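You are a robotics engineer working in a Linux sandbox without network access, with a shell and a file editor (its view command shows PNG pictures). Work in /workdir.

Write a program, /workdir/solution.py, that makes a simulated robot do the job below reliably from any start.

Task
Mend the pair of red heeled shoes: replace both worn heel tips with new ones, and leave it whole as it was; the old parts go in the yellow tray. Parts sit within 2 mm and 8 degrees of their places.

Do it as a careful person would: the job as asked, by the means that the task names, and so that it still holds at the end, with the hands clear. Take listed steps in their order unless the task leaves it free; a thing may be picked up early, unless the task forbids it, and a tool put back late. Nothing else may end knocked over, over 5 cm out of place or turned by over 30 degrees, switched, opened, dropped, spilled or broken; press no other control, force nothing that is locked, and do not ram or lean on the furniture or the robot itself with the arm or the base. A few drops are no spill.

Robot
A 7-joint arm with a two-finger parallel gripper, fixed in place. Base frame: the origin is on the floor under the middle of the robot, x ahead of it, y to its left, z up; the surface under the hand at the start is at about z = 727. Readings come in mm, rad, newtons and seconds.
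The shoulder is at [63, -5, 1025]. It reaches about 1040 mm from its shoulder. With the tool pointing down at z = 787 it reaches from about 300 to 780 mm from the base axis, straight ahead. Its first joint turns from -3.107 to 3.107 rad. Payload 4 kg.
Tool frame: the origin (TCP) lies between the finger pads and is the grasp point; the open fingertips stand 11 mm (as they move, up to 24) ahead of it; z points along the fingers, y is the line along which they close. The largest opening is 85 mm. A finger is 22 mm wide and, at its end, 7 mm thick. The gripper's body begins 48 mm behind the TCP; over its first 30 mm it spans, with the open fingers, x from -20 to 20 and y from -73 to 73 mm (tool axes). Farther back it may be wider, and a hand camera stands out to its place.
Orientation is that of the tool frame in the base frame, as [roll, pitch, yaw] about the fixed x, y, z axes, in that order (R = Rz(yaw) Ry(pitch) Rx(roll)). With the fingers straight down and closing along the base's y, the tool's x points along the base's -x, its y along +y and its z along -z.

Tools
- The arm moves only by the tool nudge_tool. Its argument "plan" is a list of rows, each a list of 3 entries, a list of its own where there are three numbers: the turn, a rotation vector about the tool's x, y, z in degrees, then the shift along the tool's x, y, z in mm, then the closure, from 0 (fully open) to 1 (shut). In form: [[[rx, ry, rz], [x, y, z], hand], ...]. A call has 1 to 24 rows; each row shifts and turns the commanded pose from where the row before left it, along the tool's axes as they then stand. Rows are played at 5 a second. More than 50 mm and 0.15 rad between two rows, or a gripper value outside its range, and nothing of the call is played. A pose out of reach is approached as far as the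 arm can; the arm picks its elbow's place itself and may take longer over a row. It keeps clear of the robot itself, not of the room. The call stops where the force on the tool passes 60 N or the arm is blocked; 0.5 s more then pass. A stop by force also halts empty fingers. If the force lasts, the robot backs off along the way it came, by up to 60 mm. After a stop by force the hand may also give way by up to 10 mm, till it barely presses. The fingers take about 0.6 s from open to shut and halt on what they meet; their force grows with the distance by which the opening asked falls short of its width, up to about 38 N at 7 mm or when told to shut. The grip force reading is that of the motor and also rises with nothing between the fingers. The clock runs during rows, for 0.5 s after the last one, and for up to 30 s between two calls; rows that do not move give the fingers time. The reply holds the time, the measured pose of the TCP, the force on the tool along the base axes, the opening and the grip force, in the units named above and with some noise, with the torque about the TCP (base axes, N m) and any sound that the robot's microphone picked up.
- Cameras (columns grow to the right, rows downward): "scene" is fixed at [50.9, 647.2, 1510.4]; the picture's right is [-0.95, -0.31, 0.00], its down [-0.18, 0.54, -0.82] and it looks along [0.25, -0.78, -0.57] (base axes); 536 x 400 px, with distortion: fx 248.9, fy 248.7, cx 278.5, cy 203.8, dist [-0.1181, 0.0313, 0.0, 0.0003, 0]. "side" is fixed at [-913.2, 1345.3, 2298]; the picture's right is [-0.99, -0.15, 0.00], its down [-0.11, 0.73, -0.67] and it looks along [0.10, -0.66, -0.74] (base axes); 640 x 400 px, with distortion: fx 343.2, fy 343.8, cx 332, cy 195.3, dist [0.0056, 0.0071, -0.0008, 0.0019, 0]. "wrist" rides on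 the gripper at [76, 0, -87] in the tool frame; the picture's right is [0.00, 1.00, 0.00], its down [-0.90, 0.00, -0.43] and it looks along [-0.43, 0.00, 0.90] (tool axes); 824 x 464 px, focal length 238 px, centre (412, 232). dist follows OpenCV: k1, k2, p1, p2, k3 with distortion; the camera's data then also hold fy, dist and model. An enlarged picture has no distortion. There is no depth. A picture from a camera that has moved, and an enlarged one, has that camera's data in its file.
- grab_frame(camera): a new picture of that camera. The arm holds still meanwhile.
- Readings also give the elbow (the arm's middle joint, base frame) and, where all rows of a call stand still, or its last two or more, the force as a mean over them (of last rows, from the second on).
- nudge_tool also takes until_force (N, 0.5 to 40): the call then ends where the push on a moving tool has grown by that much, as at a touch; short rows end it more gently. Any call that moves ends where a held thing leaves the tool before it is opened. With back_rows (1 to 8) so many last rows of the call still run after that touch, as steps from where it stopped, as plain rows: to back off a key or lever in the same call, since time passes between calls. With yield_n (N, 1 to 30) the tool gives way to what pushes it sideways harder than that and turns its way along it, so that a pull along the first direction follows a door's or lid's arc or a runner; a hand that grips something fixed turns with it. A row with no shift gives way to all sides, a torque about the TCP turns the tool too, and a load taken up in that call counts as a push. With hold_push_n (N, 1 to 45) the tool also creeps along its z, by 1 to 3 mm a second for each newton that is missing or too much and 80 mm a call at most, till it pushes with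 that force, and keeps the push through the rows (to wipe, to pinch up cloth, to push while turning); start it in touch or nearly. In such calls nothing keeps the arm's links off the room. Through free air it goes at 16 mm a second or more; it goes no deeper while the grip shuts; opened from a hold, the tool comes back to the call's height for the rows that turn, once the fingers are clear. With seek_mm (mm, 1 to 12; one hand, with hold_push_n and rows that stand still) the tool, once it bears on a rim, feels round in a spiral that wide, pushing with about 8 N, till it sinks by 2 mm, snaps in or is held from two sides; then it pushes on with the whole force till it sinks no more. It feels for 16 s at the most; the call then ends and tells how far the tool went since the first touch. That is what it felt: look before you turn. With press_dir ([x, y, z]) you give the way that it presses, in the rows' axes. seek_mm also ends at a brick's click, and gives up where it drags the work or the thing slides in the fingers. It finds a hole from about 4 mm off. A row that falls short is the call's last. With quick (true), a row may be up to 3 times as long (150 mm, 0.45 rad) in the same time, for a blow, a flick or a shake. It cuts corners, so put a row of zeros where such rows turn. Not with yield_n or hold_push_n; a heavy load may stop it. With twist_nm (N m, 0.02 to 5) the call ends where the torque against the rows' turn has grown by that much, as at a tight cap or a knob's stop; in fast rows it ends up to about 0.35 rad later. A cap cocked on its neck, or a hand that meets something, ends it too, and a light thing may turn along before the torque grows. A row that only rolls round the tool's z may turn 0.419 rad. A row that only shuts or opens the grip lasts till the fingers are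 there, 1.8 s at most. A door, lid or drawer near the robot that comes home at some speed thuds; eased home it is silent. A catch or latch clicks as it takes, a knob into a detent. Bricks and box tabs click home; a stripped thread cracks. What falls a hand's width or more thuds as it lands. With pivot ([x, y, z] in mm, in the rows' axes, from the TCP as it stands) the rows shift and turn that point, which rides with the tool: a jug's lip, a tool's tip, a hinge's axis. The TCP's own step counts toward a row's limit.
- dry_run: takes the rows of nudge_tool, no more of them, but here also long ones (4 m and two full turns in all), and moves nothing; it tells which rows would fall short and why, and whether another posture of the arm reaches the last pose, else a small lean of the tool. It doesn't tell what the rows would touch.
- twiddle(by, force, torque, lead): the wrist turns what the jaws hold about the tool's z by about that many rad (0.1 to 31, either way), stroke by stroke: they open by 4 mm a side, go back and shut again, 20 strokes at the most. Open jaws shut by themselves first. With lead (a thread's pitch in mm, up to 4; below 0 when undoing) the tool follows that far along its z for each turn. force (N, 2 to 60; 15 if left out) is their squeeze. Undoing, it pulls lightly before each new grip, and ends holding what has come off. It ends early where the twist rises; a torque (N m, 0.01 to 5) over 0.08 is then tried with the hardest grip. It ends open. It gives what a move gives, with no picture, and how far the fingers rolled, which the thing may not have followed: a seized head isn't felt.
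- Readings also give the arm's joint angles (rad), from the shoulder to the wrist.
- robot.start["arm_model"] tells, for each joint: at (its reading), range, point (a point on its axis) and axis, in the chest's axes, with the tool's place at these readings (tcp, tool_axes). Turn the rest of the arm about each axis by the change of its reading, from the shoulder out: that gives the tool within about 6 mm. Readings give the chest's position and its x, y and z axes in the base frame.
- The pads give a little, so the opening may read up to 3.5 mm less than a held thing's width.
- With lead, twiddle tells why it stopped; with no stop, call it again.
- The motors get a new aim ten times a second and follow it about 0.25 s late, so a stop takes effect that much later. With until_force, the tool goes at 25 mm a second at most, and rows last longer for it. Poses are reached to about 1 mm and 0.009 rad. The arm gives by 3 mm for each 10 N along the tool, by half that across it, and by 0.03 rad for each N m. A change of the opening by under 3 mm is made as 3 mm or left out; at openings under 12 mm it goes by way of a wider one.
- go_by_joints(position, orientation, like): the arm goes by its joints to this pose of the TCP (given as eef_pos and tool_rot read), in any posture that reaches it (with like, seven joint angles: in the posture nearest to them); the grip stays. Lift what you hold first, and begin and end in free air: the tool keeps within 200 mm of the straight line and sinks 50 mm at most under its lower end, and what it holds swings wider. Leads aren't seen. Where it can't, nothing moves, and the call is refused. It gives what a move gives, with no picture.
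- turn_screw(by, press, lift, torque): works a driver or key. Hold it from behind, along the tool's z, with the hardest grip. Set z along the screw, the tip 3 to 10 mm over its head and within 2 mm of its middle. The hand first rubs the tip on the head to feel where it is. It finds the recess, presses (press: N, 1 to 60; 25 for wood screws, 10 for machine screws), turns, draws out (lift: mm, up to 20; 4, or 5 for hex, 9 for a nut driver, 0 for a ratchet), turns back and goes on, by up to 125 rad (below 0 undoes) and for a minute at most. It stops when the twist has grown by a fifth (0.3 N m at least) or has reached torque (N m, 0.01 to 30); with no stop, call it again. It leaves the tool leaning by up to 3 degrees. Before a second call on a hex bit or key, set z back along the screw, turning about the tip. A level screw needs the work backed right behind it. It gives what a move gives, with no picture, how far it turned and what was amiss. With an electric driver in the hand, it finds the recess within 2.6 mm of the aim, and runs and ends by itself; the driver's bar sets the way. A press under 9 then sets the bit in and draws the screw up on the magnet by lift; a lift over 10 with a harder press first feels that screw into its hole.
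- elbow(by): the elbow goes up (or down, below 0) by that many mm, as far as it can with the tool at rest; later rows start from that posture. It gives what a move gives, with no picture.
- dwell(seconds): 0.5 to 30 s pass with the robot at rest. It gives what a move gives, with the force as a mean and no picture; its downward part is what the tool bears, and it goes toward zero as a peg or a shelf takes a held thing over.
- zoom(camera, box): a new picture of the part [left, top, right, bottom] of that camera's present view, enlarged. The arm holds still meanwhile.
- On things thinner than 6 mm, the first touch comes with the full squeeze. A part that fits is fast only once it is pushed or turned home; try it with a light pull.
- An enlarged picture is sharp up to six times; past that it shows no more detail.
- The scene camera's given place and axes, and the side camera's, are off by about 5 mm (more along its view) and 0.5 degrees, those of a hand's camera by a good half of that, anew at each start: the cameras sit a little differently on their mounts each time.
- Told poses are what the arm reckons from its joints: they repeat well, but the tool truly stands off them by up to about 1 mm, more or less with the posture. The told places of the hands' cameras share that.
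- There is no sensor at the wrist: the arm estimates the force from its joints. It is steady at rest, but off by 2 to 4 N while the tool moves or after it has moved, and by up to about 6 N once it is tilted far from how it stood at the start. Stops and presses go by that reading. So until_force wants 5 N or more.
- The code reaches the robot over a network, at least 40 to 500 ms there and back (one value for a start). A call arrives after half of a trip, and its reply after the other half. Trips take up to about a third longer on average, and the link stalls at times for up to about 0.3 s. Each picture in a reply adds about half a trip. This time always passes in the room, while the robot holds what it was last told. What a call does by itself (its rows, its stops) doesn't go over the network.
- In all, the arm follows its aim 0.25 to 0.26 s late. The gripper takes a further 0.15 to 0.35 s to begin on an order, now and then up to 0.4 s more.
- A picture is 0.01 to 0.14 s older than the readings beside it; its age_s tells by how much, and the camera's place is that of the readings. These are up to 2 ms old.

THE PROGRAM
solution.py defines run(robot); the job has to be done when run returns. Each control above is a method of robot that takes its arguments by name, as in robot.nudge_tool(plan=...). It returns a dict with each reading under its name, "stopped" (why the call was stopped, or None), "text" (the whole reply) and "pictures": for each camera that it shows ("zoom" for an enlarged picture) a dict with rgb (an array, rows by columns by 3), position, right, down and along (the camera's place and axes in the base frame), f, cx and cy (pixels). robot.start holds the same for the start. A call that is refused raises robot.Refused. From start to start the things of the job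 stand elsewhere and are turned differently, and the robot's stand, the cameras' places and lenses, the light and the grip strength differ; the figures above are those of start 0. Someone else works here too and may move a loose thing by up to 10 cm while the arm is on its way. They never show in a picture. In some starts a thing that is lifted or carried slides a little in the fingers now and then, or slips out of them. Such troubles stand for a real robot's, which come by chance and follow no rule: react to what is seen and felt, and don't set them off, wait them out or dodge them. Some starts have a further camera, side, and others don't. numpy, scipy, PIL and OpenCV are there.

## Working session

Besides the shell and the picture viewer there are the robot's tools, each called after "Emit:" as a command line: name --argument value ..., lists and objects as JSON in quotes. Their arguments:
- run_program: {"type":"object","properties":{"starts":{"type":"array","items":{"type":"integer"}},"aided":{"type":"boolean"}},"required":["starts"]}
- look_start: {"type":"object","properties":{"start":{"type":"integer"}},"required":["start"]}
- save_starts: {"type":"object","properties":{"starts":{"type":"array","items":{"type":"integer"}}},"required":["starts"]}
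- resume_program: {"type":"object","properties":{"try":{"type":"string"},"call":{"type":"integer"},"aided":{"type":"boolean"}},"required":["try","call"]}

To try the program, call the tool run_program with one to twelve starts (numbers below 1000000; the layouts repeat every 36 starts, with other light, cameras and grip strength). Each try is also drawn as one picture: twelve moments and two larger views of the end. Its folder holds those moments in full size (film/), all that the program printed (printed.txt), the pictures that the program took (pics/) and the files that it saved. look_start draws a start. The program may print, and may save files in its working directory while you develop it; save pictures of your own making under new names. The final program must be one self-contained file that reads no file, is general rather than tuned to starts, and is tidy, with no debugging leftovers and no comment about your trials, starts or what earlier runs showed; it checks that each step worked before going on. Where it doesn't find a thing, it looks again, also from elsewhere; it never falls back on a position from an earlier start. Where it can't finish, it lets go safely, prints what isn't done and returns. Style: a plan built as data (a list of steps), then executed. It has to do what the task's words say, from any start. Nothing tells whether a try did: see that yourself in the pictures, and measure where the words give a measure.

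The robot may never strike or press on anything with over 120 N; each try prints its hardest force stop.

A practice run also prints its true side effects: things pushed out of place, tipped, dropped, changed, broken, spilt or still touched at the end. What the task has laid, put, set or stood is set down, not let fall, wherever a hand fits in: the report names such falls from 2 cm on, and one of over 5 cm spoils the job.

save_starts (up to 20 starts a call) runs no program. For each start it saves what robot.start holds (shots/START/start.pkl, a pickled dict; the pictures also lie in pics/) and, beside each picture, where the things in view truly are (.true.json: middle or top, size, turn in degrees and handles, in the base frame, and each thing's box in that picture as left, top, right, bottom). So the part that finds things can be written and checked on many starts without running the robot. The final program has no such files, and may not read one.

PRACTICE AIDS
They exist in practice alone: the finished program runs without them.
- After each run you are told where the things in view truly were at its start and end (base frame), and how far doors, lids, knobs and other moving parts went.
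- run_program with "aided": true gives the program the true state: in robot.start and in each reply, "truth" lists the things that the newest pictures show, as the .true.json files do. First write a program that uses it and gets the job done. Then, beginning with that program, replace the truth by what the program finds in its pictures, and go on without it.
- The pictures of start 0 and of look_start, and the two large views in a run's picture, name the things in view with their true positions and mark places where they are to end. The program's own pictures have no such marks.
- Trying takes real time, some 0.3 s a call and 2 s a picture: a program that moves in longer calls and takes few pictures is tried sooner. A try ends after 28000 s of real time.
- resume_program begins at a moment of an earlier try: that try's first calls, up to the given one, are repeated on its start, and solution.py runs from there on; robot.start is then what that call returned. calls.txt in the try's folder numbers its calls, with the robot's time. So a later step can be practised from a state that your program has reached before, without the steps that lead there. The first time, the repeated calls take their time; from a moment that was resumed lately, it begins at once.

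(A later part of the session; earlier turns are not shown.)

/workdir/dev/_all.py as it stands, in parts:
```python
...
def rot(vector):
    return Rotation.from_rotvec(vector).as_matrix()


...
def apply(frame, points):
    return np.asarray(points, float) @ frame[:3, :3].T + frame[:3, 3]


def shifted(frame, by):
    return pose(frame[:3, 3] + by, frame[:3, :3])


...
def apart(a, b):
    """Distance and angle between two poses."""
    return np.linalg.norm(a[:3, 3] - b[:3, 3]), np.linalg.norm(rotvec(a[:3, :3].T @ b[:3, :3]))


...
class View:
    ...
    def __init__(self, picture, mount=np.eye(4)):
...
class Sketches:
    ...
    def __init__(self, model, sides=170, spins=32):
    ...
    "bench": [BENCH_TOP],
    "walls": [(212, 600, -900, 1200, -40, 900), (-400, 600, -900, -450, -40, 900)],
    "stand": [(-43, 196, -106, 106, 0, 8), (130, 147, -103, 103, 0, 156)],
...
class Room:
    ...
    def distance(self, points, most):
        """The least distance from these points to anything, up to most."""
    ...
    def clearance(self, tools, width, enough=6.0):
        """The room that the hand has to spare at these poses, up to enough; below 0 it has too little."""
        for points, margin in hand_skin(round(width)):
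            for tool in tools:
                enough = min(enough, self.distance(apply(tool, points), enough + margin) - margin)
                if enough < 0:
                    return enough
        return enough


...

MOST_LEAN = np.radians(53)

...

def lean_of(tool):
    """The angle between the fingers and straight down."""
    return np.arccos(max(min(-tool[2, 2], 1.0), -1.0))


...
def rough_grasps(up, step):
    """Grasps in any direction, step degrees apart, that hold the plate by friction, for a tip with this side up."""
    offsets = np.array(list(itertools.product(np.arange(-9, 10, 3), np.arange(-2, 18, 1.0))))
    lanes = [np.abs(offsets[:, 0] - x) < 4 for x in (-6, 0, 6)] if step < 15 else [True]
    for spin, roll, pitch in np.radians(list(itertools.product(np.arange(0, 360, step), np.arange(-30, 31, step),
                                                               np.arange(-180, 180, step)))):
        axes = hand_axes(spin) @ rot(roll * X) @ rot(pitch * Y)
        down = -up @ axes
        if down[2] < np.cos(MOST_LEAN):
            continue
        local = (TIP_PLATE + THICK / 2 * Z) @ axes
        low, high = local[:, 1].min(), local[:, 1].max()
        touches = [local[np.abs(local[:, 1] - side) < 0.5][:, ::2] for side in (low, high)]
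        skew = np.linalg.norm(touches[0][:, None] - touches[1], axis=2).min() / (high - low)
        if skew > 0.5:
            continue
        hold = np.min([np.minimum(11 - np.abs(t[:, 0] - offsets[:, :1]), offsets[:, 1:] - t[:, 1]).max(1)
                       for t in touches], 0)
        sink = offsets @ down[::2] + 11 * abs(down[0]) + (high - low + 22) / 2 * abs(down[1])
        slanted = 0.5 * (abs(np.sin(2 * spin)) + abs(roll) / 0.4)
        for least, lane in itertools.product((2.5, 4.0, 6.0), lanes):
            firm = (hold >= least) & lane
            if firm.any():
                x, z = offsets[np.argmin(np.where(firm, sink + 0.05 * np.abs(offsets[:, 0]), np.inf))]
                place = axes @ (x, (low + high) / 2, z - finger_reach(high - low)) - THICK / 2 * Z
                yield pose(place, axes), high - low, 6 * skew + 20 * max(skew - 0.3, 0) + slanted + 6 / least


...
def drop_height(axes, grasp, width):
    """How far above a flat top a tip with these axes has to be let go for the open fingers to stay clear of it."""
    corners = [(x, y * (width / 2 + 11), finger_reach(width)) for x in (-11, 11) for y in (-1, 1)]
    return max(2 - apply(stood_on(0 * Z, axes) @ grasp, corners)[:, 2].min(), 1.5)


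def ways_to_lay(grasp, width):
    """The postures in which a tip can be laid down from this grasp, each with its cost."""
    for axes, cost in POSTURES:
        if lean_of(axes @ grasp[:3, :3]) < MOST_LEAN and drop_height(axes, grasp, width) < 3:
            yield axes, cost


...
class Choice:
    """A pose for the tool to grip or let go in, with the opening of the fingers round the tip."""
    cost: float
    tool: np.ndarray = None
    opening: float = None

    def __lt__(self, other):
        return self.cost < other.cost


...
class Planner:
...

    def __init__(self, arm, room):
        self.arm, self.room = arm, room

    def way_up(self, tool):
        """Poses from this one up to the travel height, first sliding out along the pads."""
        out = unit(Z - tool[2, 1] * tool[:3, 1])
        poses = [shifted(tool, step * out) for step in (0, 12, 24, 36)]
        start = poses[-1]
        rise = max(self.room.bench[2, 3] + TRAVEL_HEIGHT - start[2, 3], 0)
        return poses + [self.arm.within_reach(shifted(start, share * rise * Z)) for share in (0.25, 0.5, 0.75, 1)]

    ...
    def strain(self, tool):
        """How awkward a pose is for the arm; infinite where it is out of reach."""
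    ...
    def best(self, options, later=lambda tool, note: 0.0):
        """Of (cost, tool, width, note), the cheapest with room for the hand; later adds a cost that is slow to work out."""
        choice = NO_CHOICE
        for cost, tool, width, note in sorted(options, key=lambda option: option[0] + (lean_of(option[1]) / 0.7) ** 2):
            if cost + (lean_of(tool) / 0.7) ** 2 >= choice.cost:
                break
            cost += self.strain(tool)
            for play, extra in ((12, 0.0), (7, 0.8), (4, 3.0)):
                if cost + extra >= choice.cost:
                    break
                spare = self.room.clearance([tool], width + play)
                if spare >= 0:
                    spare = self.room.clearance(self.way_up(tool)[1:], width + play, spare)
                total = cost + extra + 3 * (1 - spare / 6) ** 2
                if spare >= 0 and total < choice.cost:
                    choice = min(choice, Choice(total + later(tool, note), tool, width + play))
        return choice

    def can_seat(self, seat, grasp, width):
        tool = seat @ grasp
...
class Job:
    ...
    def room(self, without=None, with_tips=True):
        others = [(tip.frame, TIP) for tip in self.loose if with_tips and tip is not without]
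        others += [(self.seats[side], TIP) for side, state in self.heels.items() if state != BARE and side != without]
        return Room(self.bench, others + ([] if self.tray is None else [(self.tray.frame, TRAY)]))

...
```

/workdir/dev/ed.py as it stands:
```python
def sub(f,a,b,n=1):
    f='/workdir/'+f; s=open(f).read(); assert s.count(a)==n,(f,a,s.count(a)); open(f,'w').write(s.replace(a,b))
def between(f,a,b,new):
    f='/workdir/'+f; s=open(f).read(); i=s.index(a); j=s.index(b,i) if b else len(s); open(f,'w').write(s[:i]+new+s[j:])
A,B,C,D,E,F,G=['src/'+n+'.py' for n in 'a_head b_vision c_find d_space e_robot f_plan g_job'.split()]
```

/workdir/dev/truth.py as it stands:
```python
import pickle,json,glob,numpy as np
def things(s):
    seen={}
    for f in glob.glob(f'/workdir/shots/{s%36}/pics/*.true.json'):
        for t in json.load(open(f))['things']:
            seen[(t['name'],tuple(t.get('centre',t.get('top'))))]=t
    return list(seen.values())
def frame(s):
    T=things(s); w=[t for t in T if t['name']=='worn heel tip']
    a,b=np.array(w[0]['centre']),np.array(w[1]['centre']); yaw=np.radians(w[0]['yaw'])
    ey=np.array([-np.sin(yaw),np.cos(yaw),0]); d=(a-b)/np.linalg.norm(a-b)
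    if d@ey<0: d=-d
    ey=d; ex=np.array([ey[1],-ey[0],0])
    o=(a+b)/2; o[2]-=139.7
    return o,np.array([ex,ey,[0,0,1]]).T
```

```bash
cd /workdir/dev && python - <<'E'
from ed import *
sub(D,'''    "walls": [(212, 600, -900, 1200, -40, 900), (-400, 600, -900, -450, -40, 900)],''','''    "walls": [(241, 600, -900, 1200, -40, 900), (-400, 600, -900, -450, -40, 900)],
    "window frame": [(212, 241, 280, 1200, -40, 900), (212, 241, -900, -280, -40, 900)],''')
between(D,'MOST_LEAN =','def lean_of','''MOST_LEAN = np.radians(58)

# Axes in which a tip may be let go, each with a cost: best are those that leave the tread up.
POSTURES = ([(rot(side * tilt * X), cost) for side in (-1, 1)
             for tilt, cost in ((0.61, 0.5), (1.05, 2.5), (1.3, 5.0), (1.53, 9.0), (1.68, 13.0))]
            + [(rot(tilt * Y), cost) for tilt, cost in ((0, 0.0), (0.98, 4.0), (1.53, 10.0), (1.68, 14.0), (np.pi, 24.0))])


''')
sub(D,"np.abs(local[:, 1] - side) < 0.5]","np.abs(local[:, 1] - side) < 0.25]")
sub(D,"slanted + 6 / least","slanted + 30 / least ** 2")
sub(D,"itertools.product((2.5, 4.0, 6.0), lanes)","itertools.product((2.5, 3.5, 4.5, 6.0), lanes)")
sub(D,'''        if lean_of(axes @ grasp[:3, :3]) < MOST_LEAN and drop_height(axes, grasp, width) < 3:
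            yield axes, cost
''','''        lean = lean_of(axes @ grasp[:3, :3])
        if lean < MOST_LEAN and drop_height(axes, grasp, width) < 7:
            yield axes, cost + 0.6 * (drop_height(axes, grasp, width) - 1.5)
''')
sub(D,'''        lean = lean_of(axes @ grasp[:3, :3])
        if lean < MOST_LEAN''','''        if lean_of(axes @ grasp[:3, :3]) < MOST_LEAN''')
between(F,'''    def __init__(self, arm, room)''','    def way_up','''    def __init__(self, arm, room, failed=()):
        self.arm, self.room, self.failed = arm, room, failed

''')
between(F,'''            cost += self.strain(tool)
''','''        return choice

    def can_seat''','''            cost += self.strain(tool) + 4 * sum(np.less(apart(tool, other), (25, 0.35)).all() for other in self.failed)
            if cost >= choice.cost or self.room.clearance([tool], width, 0) < -0.7:
                continue
            for play, extra in ((12, 0.0), (7, 0.8), (4, 3.0)):
                if cost + extra < choice.cost and self.room.clearance([tool], width + play, 0) >= 0:
                    spare = self.room.clearance([shifted(tool, 4 * Z)] + self.way_up(tool)[1:], width + play)
                    total = cost + extra + 3 * (1 - spare / 6) ** 2
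                    if spare >= 0 and total < choice.cost:
                        choice = min(choice, Choice(total + later(tool, note), tool, width, width + play))
''')
sub(F,'''    """A pose for the tool to grip or let go in, with the opening of the fingers round the tip."""
    cost: float
    tool: np.ndarray = None
''','''    """A pose for the tool to grip or let go in, with the tip's width there and the opening of the fingers round it."""
    cost: float
    tool: np.ndarray = None
    width: float = None
''')
sub(D,'''                enough = min(enough, self.distance(apply(tool, points), enough + margin) - margin)
                if enough < 0:
                    return enough''','''                enough = min(enough, self.distance(apply(tool, points), enough + margin + 0.1) - margin)
                if enough < -0.7:
                    return enough''')
sub(D,'below 0 it has too little."""','below 0 it has too little."""')
E
sed -i 's/{.down.:np.pi,.tilt.:.61,.up.:0}/{"down":np.pi,"tilt":.61,"up":0,"edge":np.pi\/2}/' t7.py
(time python t7.py real) 2>&1 | cut -c1-150 & (python t7.py down 1 > /tmp/down.txt; ) ; wait; cut -c1-220 /tmp/down.txt | sed 's/play12 //g; s/ clr[0-9.]*//g' | head -40
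```

```text
1 [ 26. 132.  17.] yaw 180 [c10.0 play12 lean23 clr5.5] low [  0. 237.] tilt35 [c0.7 play12 lean30 clr6.0] 1.7s
3 [-72.  34.  20.] yaw 40 [c6.4 play12 lean25 clr3.9] 0.0s
8 [ 29. 122.  18.] yaw -117 [c15.0 play7 lean27 clr0.0] low [-60. 240.] tilt0 [c0.0 play12 lean0 clr6.0] 27.8s
11 [-60. -31.  20.] yaw -161 [c11.0 play12 lean20 clr6.0] low [ -57. -327.] tilt0 [c0.0 play12 lean0 clr6.0] 2.0s
12 [-64.  -5.  17.] yaw -140 [c11.4 play4 lean55 clr0.1] 1.7s
17 [176. 151.  20.] yaw -93 [c10.5 play12 lean21 clr2.6] low [150. 180.] tilt0 [c0.1 play12 lean5 clr6.0] 0.7s
21 [ 28. 127.  18.] yaw 75 [c14.6 play12 lean24 clr1.0] low [-27. 240.] tilt35 [c1.4 play12 lean20 clr6.0] 3.1s
22 [178. 140.  20.] yaw 168 [c11.5 play12 lean30 clr3.5] low [-26. 240.] tilt0 [c0.0 play12 lean0 clr6.0] 0.8s
23 [ 54. 123.  17.] yaw -47 [c12.7 play12 lean30 clr1.3] low [-60. 244.] tilt0 [c0.0 play12 lean0 clr6.0] 1.9s
25 [-61.  92.  17.] yaw -28 [c12.0 play12 lean22 clr1.4] low [-64. 240.] tilt35 [c1.1 play12 lean20 clr6.0] 0.3s
26 [125. 125.  20.] yaw 43 [c10.5 play12 lean30 clr5.1] low [ -3. 237.] tilt0 [c0.0 play12 lean0 clr6.0] 0.4s
27 [106. 191.  17.] yaw 141 [c9.6 play12 lean8 clr4.3] low [  0. 243.] tilt35 [c1.3 play12 lean30 clr4.6] 0.4s
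28 [145. 135.  20.] yaw -35 [c10.4 play12 lean30 clr6.0] low [-63. 243.] tilt0 [c0.0 play12 lean0 clr6.0] 0.7s
30 [133. 130.  17.] yaw -129 [c7.4 play12 lean45 clr0.7] 0.0s
31 [-13. 125.  17.] yaw 131 [c12.7 play12 lean22 clr1.0] low [-32. 238.] tilt35 [c1.7 play12 lean15 clr6.0] 0.4s
35 [-61. -66.  17.] yaw -25 [c19.4 play12 lean38 clr1.3] low [ -63. -330.] tilt35 [c1.7 play12 lean15 clr6.0] 8.5s
35 [ 60. 220.  20.] yaw 118 [c9.7 play12 lean15 clr6.0] low [  3. 237.] tilt0 [c0.1 play12 lean5 clr6.0] 0.3s

real	0m53.253s
user	0m51.338s
sys	0m0.154s
0 [-87. 219.   0.] yaw 55 [c17.5 lean53] low [-62. 247.] tilt88 [c9.7 play7 lean53] 12.7s
0 [134. 220.   0.] yaw 167 [c32.9 lean7] low [153. 207.] tilt180 [c24.4 lean52] low [-70. 240.] tilt88 [c9.7 lean58] 3.2s
1 [ 67. 215.   0.] yaw -84 [c32.8 lean0] low [ -0. 240.] tilt180 [c21.5 lean52] HIGH [-29. 234.] tilt74 [c6.1 lean39] 2.0s
1 [-72. 127.   0.] yaw -99 [c21.8 lean45] HIGH [-28. 235.] tilt88 [c11.2 lean43] low [-33. 243.] tilt0 [c0.0 lean0] 2.2s
2 [-68.  55.   0.] yaw -77 [c21.5 lean52] HIGH [-56. 245.] tilt74 [c5.8 lean49] 2.3s
2 [181. 153.   0.] yaw 79 [c35.0 lean23] low [-30. 240.] tilt180 [c23.0 lean38] HIGH [-53. 246.] tilt88 [c10.2 lean13] low [-56. 244.] tilt60 [c3.5 lean45] 4.1s
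3 [ -5. 217.   0.] yaw 164 [c23.9 lean30] low [-53. 239.] tilt96 [c10.4 lean21] low [-26. 241.] tilt35 [c0.7 lean30] 2.3s
3 [-62.  90.   0.] yaw 99 [c27.9 lean30] HIGH [ -61. -337.] tilt96 [c11.8 lean6] low [ -65. -330.] tilt60 [c4.7 lean30] 3.5s
4 [ 16. 234.   0.] yaw 34 [c21.1 lean45] HIGH [-27. 234.] tilt88 [c10.1 lean28] low [-26. 241.] tilt35 [c0.7 lean30] 2.2s
4 [ 91. 292.   0.] yaw 21 [c21.2 lean45] low [ 37. 238.] tilt88 [c10.2 lean13] low [ 29. 235.] tilt35 [c0.7 lean30] 1.3s
5 [-85. 176.   0.] yaw 27 [c17.5 lean52] HIGH [  5. 235.] tilt74 [c5.9 lean39] 0.9s
5 [-73.  -1.   0.] yaw 70 [c27.9 lean30] HIGH [-23. 234.] tilt96 [c10.4 lean21] low [-28. 238.] tilt35 [c0.7 lean30] 1.6s
6 [-76.  41.   0.] yaw -102 [c21.5 lean52] HIGH [-57. 245.] tilt74 [c5.9 lean49] 1.2s
6 [151. 192.   0.] yaw 147 [c32.9 lean8] low [  0. 240.] tilt180 [c19.0 lean52] low [-67. 242.] tilt88 [c10.8 lean2] low [-58. 236.] tilt60 [c3.5 lean50] 3.8s
7 [ 60. 220.   0.] yaw 4 [c26.9 lean30] low [-21. 239.] tilt96 [c10.4 lean21] low [-31. 236.] tilt35 [c0.8 lean25] 2.4s
7 [117. 263.   0.] yaw 32 [c25.9 lean38] low [-61. 231.] tilt96 [c13.3 lean21] low [-60. 239.] tilt56 [c4.5 lean41] 2.5s
8 [131. 138.   0.] yaw -44 [c21.9 lean38] HIGH [ -32. -335.] tilt88 [c13.4 lean2] low [ -61. -331.] tilt56 [c2.4 lean36] 5.4s
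8 [ 16. 305.   0.] yaw -148 [c34.0 lean15] low [  0. 240.] tilt180 [c21.3 lean38] HIGH [-28. 234.] tilt96 [c10.4 lean21] low [-28. 238.] tilt35 [c0.8 lean25] 3.1s
9 [-50. 126.   0.] yaw -80 [c21.9 lean38] HIGH [  6. 233.] tilt96 [c13.3 lean21] low [  4. 235.] tilt56 [c5.9 play7 lean36] 1.6s
9 [ 52. 227.   0.] yaw -87 [c32.8 lean0] low [  0. 244.] tilt180 [c21.5 lean52] low [-36. 247.] tilt88 [c7.4 lean53] 2.1s
10 [-84. -80.   0.] yaw 16 [c22.9 lean52] HIGH [-54. 239.] tilt74 [c4.5 lean49] 1.5s
10 [109. 146.   0.] yaw 34 [c19.5 lean52] HIGH [-54. 239.] tilt74 [c4.5 lean49] 1.0s
11 [-42. 241.   0.] yaw 149 [c22.9 lean52] low [-53. 237.] tilt88 [c10.2 lean13] low [-55. 241.] tilt35 [c1.4 lean20] 1.6s
11 [-87. -75.   0.] yaw 35 [c19.7 lean52] low [-59. 250.] tilt88 [c10.2 lean13] low [-60. 243.] tilt35 [c1.9 lean20] 3.0s
12 [-71. -56.   0.] yaw -75 [c25.3 lean38] low [ -62. -336.] tilt88 [c10.8 lean2] low [ -66. -300.] tilt60 [c4.2 lean30] 4.3s
12 [-72. 134.   0.] yaw -143 [c19.1 play7 lean52] HIGH [-29. 234.] tilt74 [c5.9 lean39] 1.2s
13 [108. 227.   0.] yaw 56 [c25.4 lean38] low [-24. 233.] tilt96 [c13.3 lean21] low [-26. 235.] tilt56 [c4.3 lean41] 1.4s
13 [129. 240.   0.] yaw 60 [c24.4 lean38] low [-24. 233.] tilt96 [c13.3 lean21] low [-26. 235.] tilt56 [c4.3 lean41] 1.1s
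14 [ -8. 304.   0.] yaw -149 [c22.8 lean45] low [  7. 238.] tilt88 [c10.2 lean13] low [  5. 241.] tilt35 [c1.9 lean20] 0.9s
14 [-93.   6.   0.] yaw -41 [c21.5 lean52] low [-56. 237.] tilt74 [c6.5 lean39] 1.7s
15 [-77. 121.   0.] yaw -50 [c21.8 lean45] low [-65. 242.] tilt88 [c7.8 lean58] 0.6s
15 [123. 223.   0.] yaw 53 [c24.3 lean38] low [-55. 238.] tilt88 [c11.2 lean43] low [-63. 243.] tilt0 [c0.0 lean0] 1.2s
16 [170. 181.   0.] yaw -53 [c22.0 lean38] HIGH [-55. 238.] tilt88 [c10.9 lean43] low [-33. 243.] tilt0 [c0.0 lean0] 1.1s
16 [ 67. 281.   0.] yaw 108 [c21.9 lean38] low [-55. 238.] tilt88 [c10.9 lean43] low [-33. 243.] tilt0 [c0.0 lean0] 1.1s
17 [-99.  58.   0.] yaw -48 [c17.5 lean52] HIGH [-57. 245.] tilt74 [c6.5 lean44] 1.6s
17 [200. 201.   0.] yaw -155 [c34.9 lean38] low [  3. 243.] tilt180 [c23.9 lean30] low [-29. 247.] tilt96 [c10.4 lean21] low [-32. 245.] tilt35 [c1.7 lean30] 3.8s
18 [-42. 249.   0.] yaw -139 [c20.9 lean45] HIGH [-27. 234.] tilt88 [c10.1 lean28] low [-31. 235.] tilt35 [c0.7 lean30] 0.9s
18 [ -59. -115.    0.] yaw -123 [c24.8 play7 lean52] HIGH [ -63. -335.] tilt74 [c10.1 lean1] low [ -64. -330.] tilt35 [c2.6 lean10] 3.4s
19 [ 75. 227.   0.] yaw 88 [c26.2 lean30] HIGH [  10. -330.] tilt96 [c13.3 lean21] low [   1. -330.] tilt56 [c3.1 lean31] 1.5s
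19 [ -8. 326.   0.] yaw 118 [c28.6 lean30] HIGH [ -62. -337.] tilt96 [c11.8 lean6] low [ -62. -304.] tilt60 [c4.2 lean30] 3.4s
```

```bash
cd /workdir && cat build.sh && wc -l src/*.py && cat src/a_head.py src/e_robot.py
```

```text
#!/bin/bash
cd /workdir
if [ "$1" = final ]; then cat src/[a-z]_*.py > solution.py; else cat src/[a-z]_*.py dev/trace.py > solution.py; fi
python -c "import ast;ast.parse(open('solution.py').read())" && python -m pyflakes solution.py 2>/dev/null; wc -l solution.py
  117 src/a_head.py
  326 src/b_vision.py
  172 src/c_find.py
  182 src/d_space.py
  240 src/e_robot.py
  164 src/f_plan.py
  457 src/g_job.py
 1658 total
"""Replace the worn heel tips of a pair of shoes.

Lengths are in mm, angles in rad. A pose is a 4 x 4 matrix. The tip's own frame
lies in the middle of its tread, x toward the straight edge, z away from the pins.
The bench frame lies on the bench top midway between the heels, x toward the toes.
"""
import functools
import itertools
from dataclasses import dataclass

import cv2
import numpy as np
from scipy import ndimage, sparse
from scipy.spatial.transform import Rotation

X, Y, Z = np.eye(3)

# Heel tip: a D-shaped plate with two pins below it and five ribs on its tread.
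RADIUS = 17.0
THICK = 9.0
BEVEL = 0.7
PIN_X, PIN_RADIUS, PIN_END = 8.0, 2.2, 20.3
RIB_X, RIB_WIDTH, RIB_HALF = (-7.25, -2.25, 2.75, 7.75, 12.75), 1.95, 12.1
HOLE_RADIUS = 2.9
SQUASH = 0.045  # share by which the rubber gives in a full grip

# Shoe stand.
BENCH_HEIGHT = 730.0  # rough; the true height is measured
HEEL_GAP = 104.0
TREAD_HEIGHT = 149.8

LEFT, RIGHT = 1, -1
WORN, NEW, BARE = "worn", "new", "bare"


class Mishap(Exception):
    """Something went amiss that another attempt may put right."""


class Trouble(Exception):
    """A step cannot be done."""


@dataclass(eq=False)
class Tip:
    """A tip that lies about, and how well the picture bore it out."""
    kind: str
    frame: np.ndarray
    quality: float = 0.0


@dataclass
class Tray:
    """The tray as seen: the share of its outline that showed, and a yellowness that parts it from the bench."""
    frame: np.ndarray
    share: float
    level: float


@dataclass
class Hold:
    """A tip in the fingers; grasp is the tool's pose in the tip's frame."""
    kind: str
    grasp: np.ndarray
    width: float


# ---------------------------------------------------------------- geometry

def unit(v):
    return v / np.maximum(np.linalg.norm(v, axis=-1, keepdims=True), 1e-9)


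def wrap(angle):
    return (angle + np.pi) % (2 * np.pi) - np.pi


def rot(vector):
    return Rotation.from_rotvec(vector).as_matrix()


def rotvec(matrix):
    return Rotation.from_matrix(matrix).as_rotvec()


def pose(place=(0, 0, 0), axes=np.eye(3)):
    result = np.eye(4)
    result[:3, :3], result[:3, 3] = axes, place
    return result


def inverse(frame):
    return pose(-frame[:3, :3].T @ frame[:3, 3], frame[:3, :3].T)


def apply(frame, points):
    return np.asarray(points, float) @ frame[:3, :3].T + frame[:3, 3]


def shifted(frame, by):
    return pose(frame[:3, 3] + by, frame[:3, :3])


def heading(frame):
    return np.arctan2(frame[1, 0], frame[0, 0])


def apart(a, b):
    """Distance and angle between two poses."""
    return np.linalg.norm(a[:3, 3] - b[:3, 3]), np.linalg.norm(rotvec(a[:3, :3].T @ b[:3, :3]))


def finger_reach(width):
    """How far the fingertips stand ahead of the TCP at this opening."""
    return np.sqrt(57.5 ** 2 - (width / 2 - 5.7) ** 2) - 33.0


# ---------------------------------------------------------------- the robot

DOWN = np.diag([1.0, -1.0, -1.0])
MOST_BEND = 1.92  # of the wrist


def hand_axes(yaw, lean=(0, 0, 0)):
    """Tool axes: fingers down, camera toward yaw, then leaned by a level rotation vector."""
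    return rot(np.array(lean, float)) @ rot(yaw * Z) @ DOWN


def yaw_and_lean(tool):
    axis = np.cross(-Z, tool[:3, 2])
    lean = unit(axis) * np.arctan2(np.linalg.norm(axis), -tool[2, 2])
    return heading(rot(-lean) @ tool[:3, :3]), lean


def blend(a, b, share):
    return pose(a[:3, 3] + share * (b[:3, 3] - a[:3, 3]), a[:3, :3] @ rot(share * rotvec(a[:3, :3].T @ b[:3, :3])))


def straight(stops, step):
    """Poses in straight lines from the first stop on through the others, at most step mm apart."""
    poses = []
    for start, stop in zip(stops, stops[1:]):
        gap, turn = apart(start, stop)
        count = int(max(gap / step, turn / 0.1)) + 1
        poses += [blend(start, stop, (k + 1) / count) for k in range(count)]
    return poses


class Arm:
    """Moves the tool to poses in the base frame and keeps the latest readings."""

    def __init__(self, robot):
        self.robot = robot
        self.closure = 0.0
        self.sounds = []
        self.note(robot.start)
        self.aim = self.tool
        points = np.array(robot.start["arm_model"]["point"]) + robot.start["chest position"]
        self.shoulder = np.append(points[0, :2], points[1, 2])
        self.upper, self.fore, self.hand = np.linalg.norm(np.diff([*points[1::2], self.tool[:3, 3]], axis=0), axis=1)

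    def note(self, reply):
        self.tool = pose(reply["eef_pos"], Rotation.from_euler("xyz", reply["tool_rot"]).as_matrix())
        self.force = np.array(reply["contact_force"], float)
        self.width = reply["grip_width"]
        self.joints = reply["joint angles"]
        self.elbow_height = reply["elbow"][2]
        self.stopped = reply["stopped"]
        self.sounds += [line for line in reply["text"].splitlines() if line.startswith("heard")]

    def to_wrist(self, tool):
        return tool[:3, 3] - self.hand * tool[:3, 2] - self.shoulder

    def spare_reach(self, tool):
        return self.upper + self.fore - 15 - np.linalg.norm(self.to_wrist(tool))

    def posture(self, tool):
        """The joint angles at this pose with the elbow up and the wrist bent down."""
        wrist = self.to_wrist(tool)
        bearing = np.arctan2(wrist[1], wrist[0])
        elbow = np.arccos(np.clip((wrist @ wrist - self.upper ** 2 - self.fore ** 2) / (2 * self.upper * self.fore), -1, 1))
        shoulder = np.arccos(unit(wrist)[2]) - np.arctan2(np.sin(elbow), self.upper / self.fore + np.cos(elbow))
        hand = rot(-(shoulder + elbow) * Y) @ rot(-bearing * Z) @ tool[:3, :3]
        return np.array([bearing, shoulder, 0, elbow, -np.arctan2(hand[1, 2], hand[0, 2]),
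                         np.arccos(np.clip(hand[2, 2], -1, 1)), np.arctan2(hand[2, 1], hand[2, 0])])

    def elbow_sag(self):
        return float(self.shoulder[2] + self.upper * np.cos(self.posture(self.tool)[1]) - self.elbow_height)

    def wrist_is_flipped(self):
        return abs(self.joints[4]) > 2.0

    def within_reach(self, tool):
        """The pose, with the hand leaned back toward the shoulder as far as reach and wrist require."""
        axis = unit(np.cross(self.to_wrist(tool), Z))
        for angle in np.arange(0, 0.8, 0.03):
            leaned = pose(tool[:3, 3], rot(angle * axis) @ tool[:3, :3])
            if self.spare_reach(leaned) > 10 and self.posture(leaned)[5] < MOST_BEND:
                break
        return leaned

    def nearest(self, tool):
        """A pose near this one that is well within reach."""
        inward = -unit(self.to_wrist(tool) * (1, 1, 0))
        while self.spare_reach(tool) < -70 and inward @ self.to_wrist(tool) < 0:
            tool = shifted(tool, 10 * inward)
        while np.linalg.norm(self.to_wrist(tool)[:2]) < 250:
            tool = shifted(tool, -10 * inward)
        return self.within_reach(tool)

    def play(self, poses, touching=False, **options):
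        """Run through the poses; returns whether nothing stopped the arm."""
        for first in range(0, len(poses), 24):
            goals = poses[first:first + 24]
            steps = [inverse(start) @ goal for start, goal in zip([self.aim] + goals, goals)]
            rows = [[np.degrees(rotvec(step[:3, :3])).tolist(), step[:3, 3].tolist(), self.closure] for step in steps]
            self.note(self.robot.nudge_tool(plan=rows, **options))
            self.aim = goals[-1]
            gap, turn = apart(self.aim, self.tool)
            if self.stopped:
                self.aim = self.tool
                return False
            if not touching:
                self.aim = self.tool if gap > 2.5 or turn > 0.02 else blend(self.aim, self.tool, 0.4)
        return True

    def through(self, stops, step=20.0, **options):
        return self.play(straight([self.aim, *stops], step), **options)

    def line(self, goal, step=20.0, **options):
        return self.through([goal], step, **options)

    def feel(self, goal, force):
        """Go slowly till the tool touches something; a single stop may be noise, so it goes on once more."""
        return any(self.line(goal, 5, until_force=force) or apart(self.tool, goal)[0] < 2.5 for _ in range(2))

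    def turn_to(self, goal):
        """The turn about the vertical that leads to this pose, the way round that the last joint allows."""
        turn = wrap(yaw_and_lean(goal)[0] - yaw_and_lean(self.aim)[0])
        now, then = self.posture(self.aim), self.posture(goal)
        ends_at = self.joints[6] + turn - wrap(then[0] - now[0])
        ends_at += wrap(then[6] - ends_at)
        return turn if abs(ends_at) < 3.2 else turn + then[6] - ends_at

    def swing(self, goal, step=35.0):
        """Go to a pose in free air; returns whether the tool got there."""
        for _ in range(3):
            start, turn = self.aim, self.turn_to(goal)
            (yaw, lean), (_, goal_lean) = yaw_and_lean(start), yaw_and_lean(goal)
            way = goal[:3, 3] - start[:3, 3]
            count = int(max(np.linalg.norm(way) / step, (abs(turn) + np.linalg.norm(goal_lean - lean)) / 0.13)) + 1
            if not self.play([pose(start[:3, 3] + t * way, hand_axes(yaw + t * turn, lean + t * (goal_lean - lean)))
                              for t in np.arange(1, count + 1) / count]):
                return False
            gap, turn = apart(self.tool, goal)
            if gap < 3 and turn < 0.025:
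                return True
        return False

    def regain_posture(self, tool):
        """Go by the joints to this pose in free air, with the elbow up."""
        self.note(self.robot.go_by_joints(position=tool[:3, 3].tolist(), like=self.posture(tool).tolist(),
                                          orientation=Rotation.from_matrix(tool[:3, :3]).as_euler("xyz").tolist()))
        self.aim = self.tool

    def lead(self):
        """How far the commanded pose stands above the tool."""
        return self.aim[2, 3] - self.tool[2, 3]

    def ease_off(self):
        self.line(shifted(self.aim, -self.lead() * Z), 4, touching=True)

    def tug(self):
        """Pull up harder step by step, to some 45 N; returns whether the tool came away."""
        free = self.tool[2, 3] + PIN_END - THICK
        while self.lead() < 25 and self.line(shifted(self.aim, 4.5 * Z), 2.5, touching=True):
            if self.tool[2, 3] > free:
                return True
        self.ease_off()
        return False

    def move_elbow(self, by):
        self.note(self.robot.elbow(by=by))
        self.aim = self.tool

    def press(self, most):
        """Push down in small steps till something is heard or the force has reached most."""
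        self.sounds.clear()
        while not self.sounds and self.force[2] < most and self.lead() > -36:
            if not self.line(shifted(self.aim, -np.clip(0.3 * (most - self.force[2]), 1.5, 4) * Z), 1.5, touching=True):
                break
        self.ease_off()

    def seek(self, direction, force, span):
        """Creep on till the held thing bears, feel round for its hole, and push it in with this force."""
        self.sounds.clear()
        self.play([self.aim] * 3, hold_push_n=force, seek_mm=span, press_dir=(direction @ self.aim[:3, :3]).tolist())

    def set_opening(self, width):
        """Have the fingers go to this opening along with the next move."""
        self.closure = float(np.clip(1 - width / 85.3, 0, 1))

    def open_to(self, width):
        self.set_opening(width)
        if abs(self.width - width) > 1.5:
            self.play([self.aim] * 3, touching=True)

    def grip(self):
        self.open_to(0)


class Eye:
    """The hand camera, with its mount measured against the finger pads."""

    def __init__(self, robot, arm):
        self.robot, self.arm = robot, arm
        self.wide = View(robot.start["pictures"]["wrist"])
        self.in_tool = inverse(arm.tool) @ self.wide.frame
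        self.mount = np.eye(4)

    def whole(self):
        return View(self.robot.grab_frame(camera="wrist")["pictures"]["wrist"], self.mount)

    def tool_of(self, view):
        """The tool's pose when this picture was taken."""
        return view.frame @ inverse(self.in_tool @ self.mount)

    def close_up(self, points, margin):
        """An enlarged picture that shows these points with a margin (mm) round them."""
        points = np.atleast_2d(points)
        self.wide.frame = self.arm.tool @ self.in_tool @ self.mount
        self.wide.eye = self.wide.frame[:3, 3]
        pixels, size = self.wide.project(points), self.wide.size
        border = 1.15 * margin * self.wide.scale(points.mean(0))
        low, high = pixels.min(0) - border, pixels.max(0) + border
        half = size / 2 * np.clip(((high - low) / size).max(), 1 / 6, 0.95)
        middle = np.clip((low + high) / 2, half, size - half)
        box = [int(round(v)) for v in np.hstack([middle - half, middle + half])]
        return View(self.robot.zoom(camera="wrist", box=box)["pictures"]["zoom"], self.mount)

    def calibrate(self):
        """Measure the mount, with empty fingers; returns whether the pads were found."""
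        tool, width = self.arm.tool, self.arm.width

        def model(_):
            return pad_edges(width)

        view = self.close_up(apply(tool, model(None)[:, :3]), 10)
        tool = self.tool_of(view)
        _, seen = scan(view, model, tool, lattice(view.frame[:3, :3].T, (7, 7, 14), 1.0))
        seen = fit([view], model, seen, (5, 5, 5, 0.002, 0.002, 0.002), (1.5, 1.2, 1, 0.7, 0.5, 0.5))
        if agreement(view, model, seen) < 0.6:
            return False
        self.mount = self.mount @ inverse(view.frame) @ tool @ inverse(seen) @ view.frame
        return True
```

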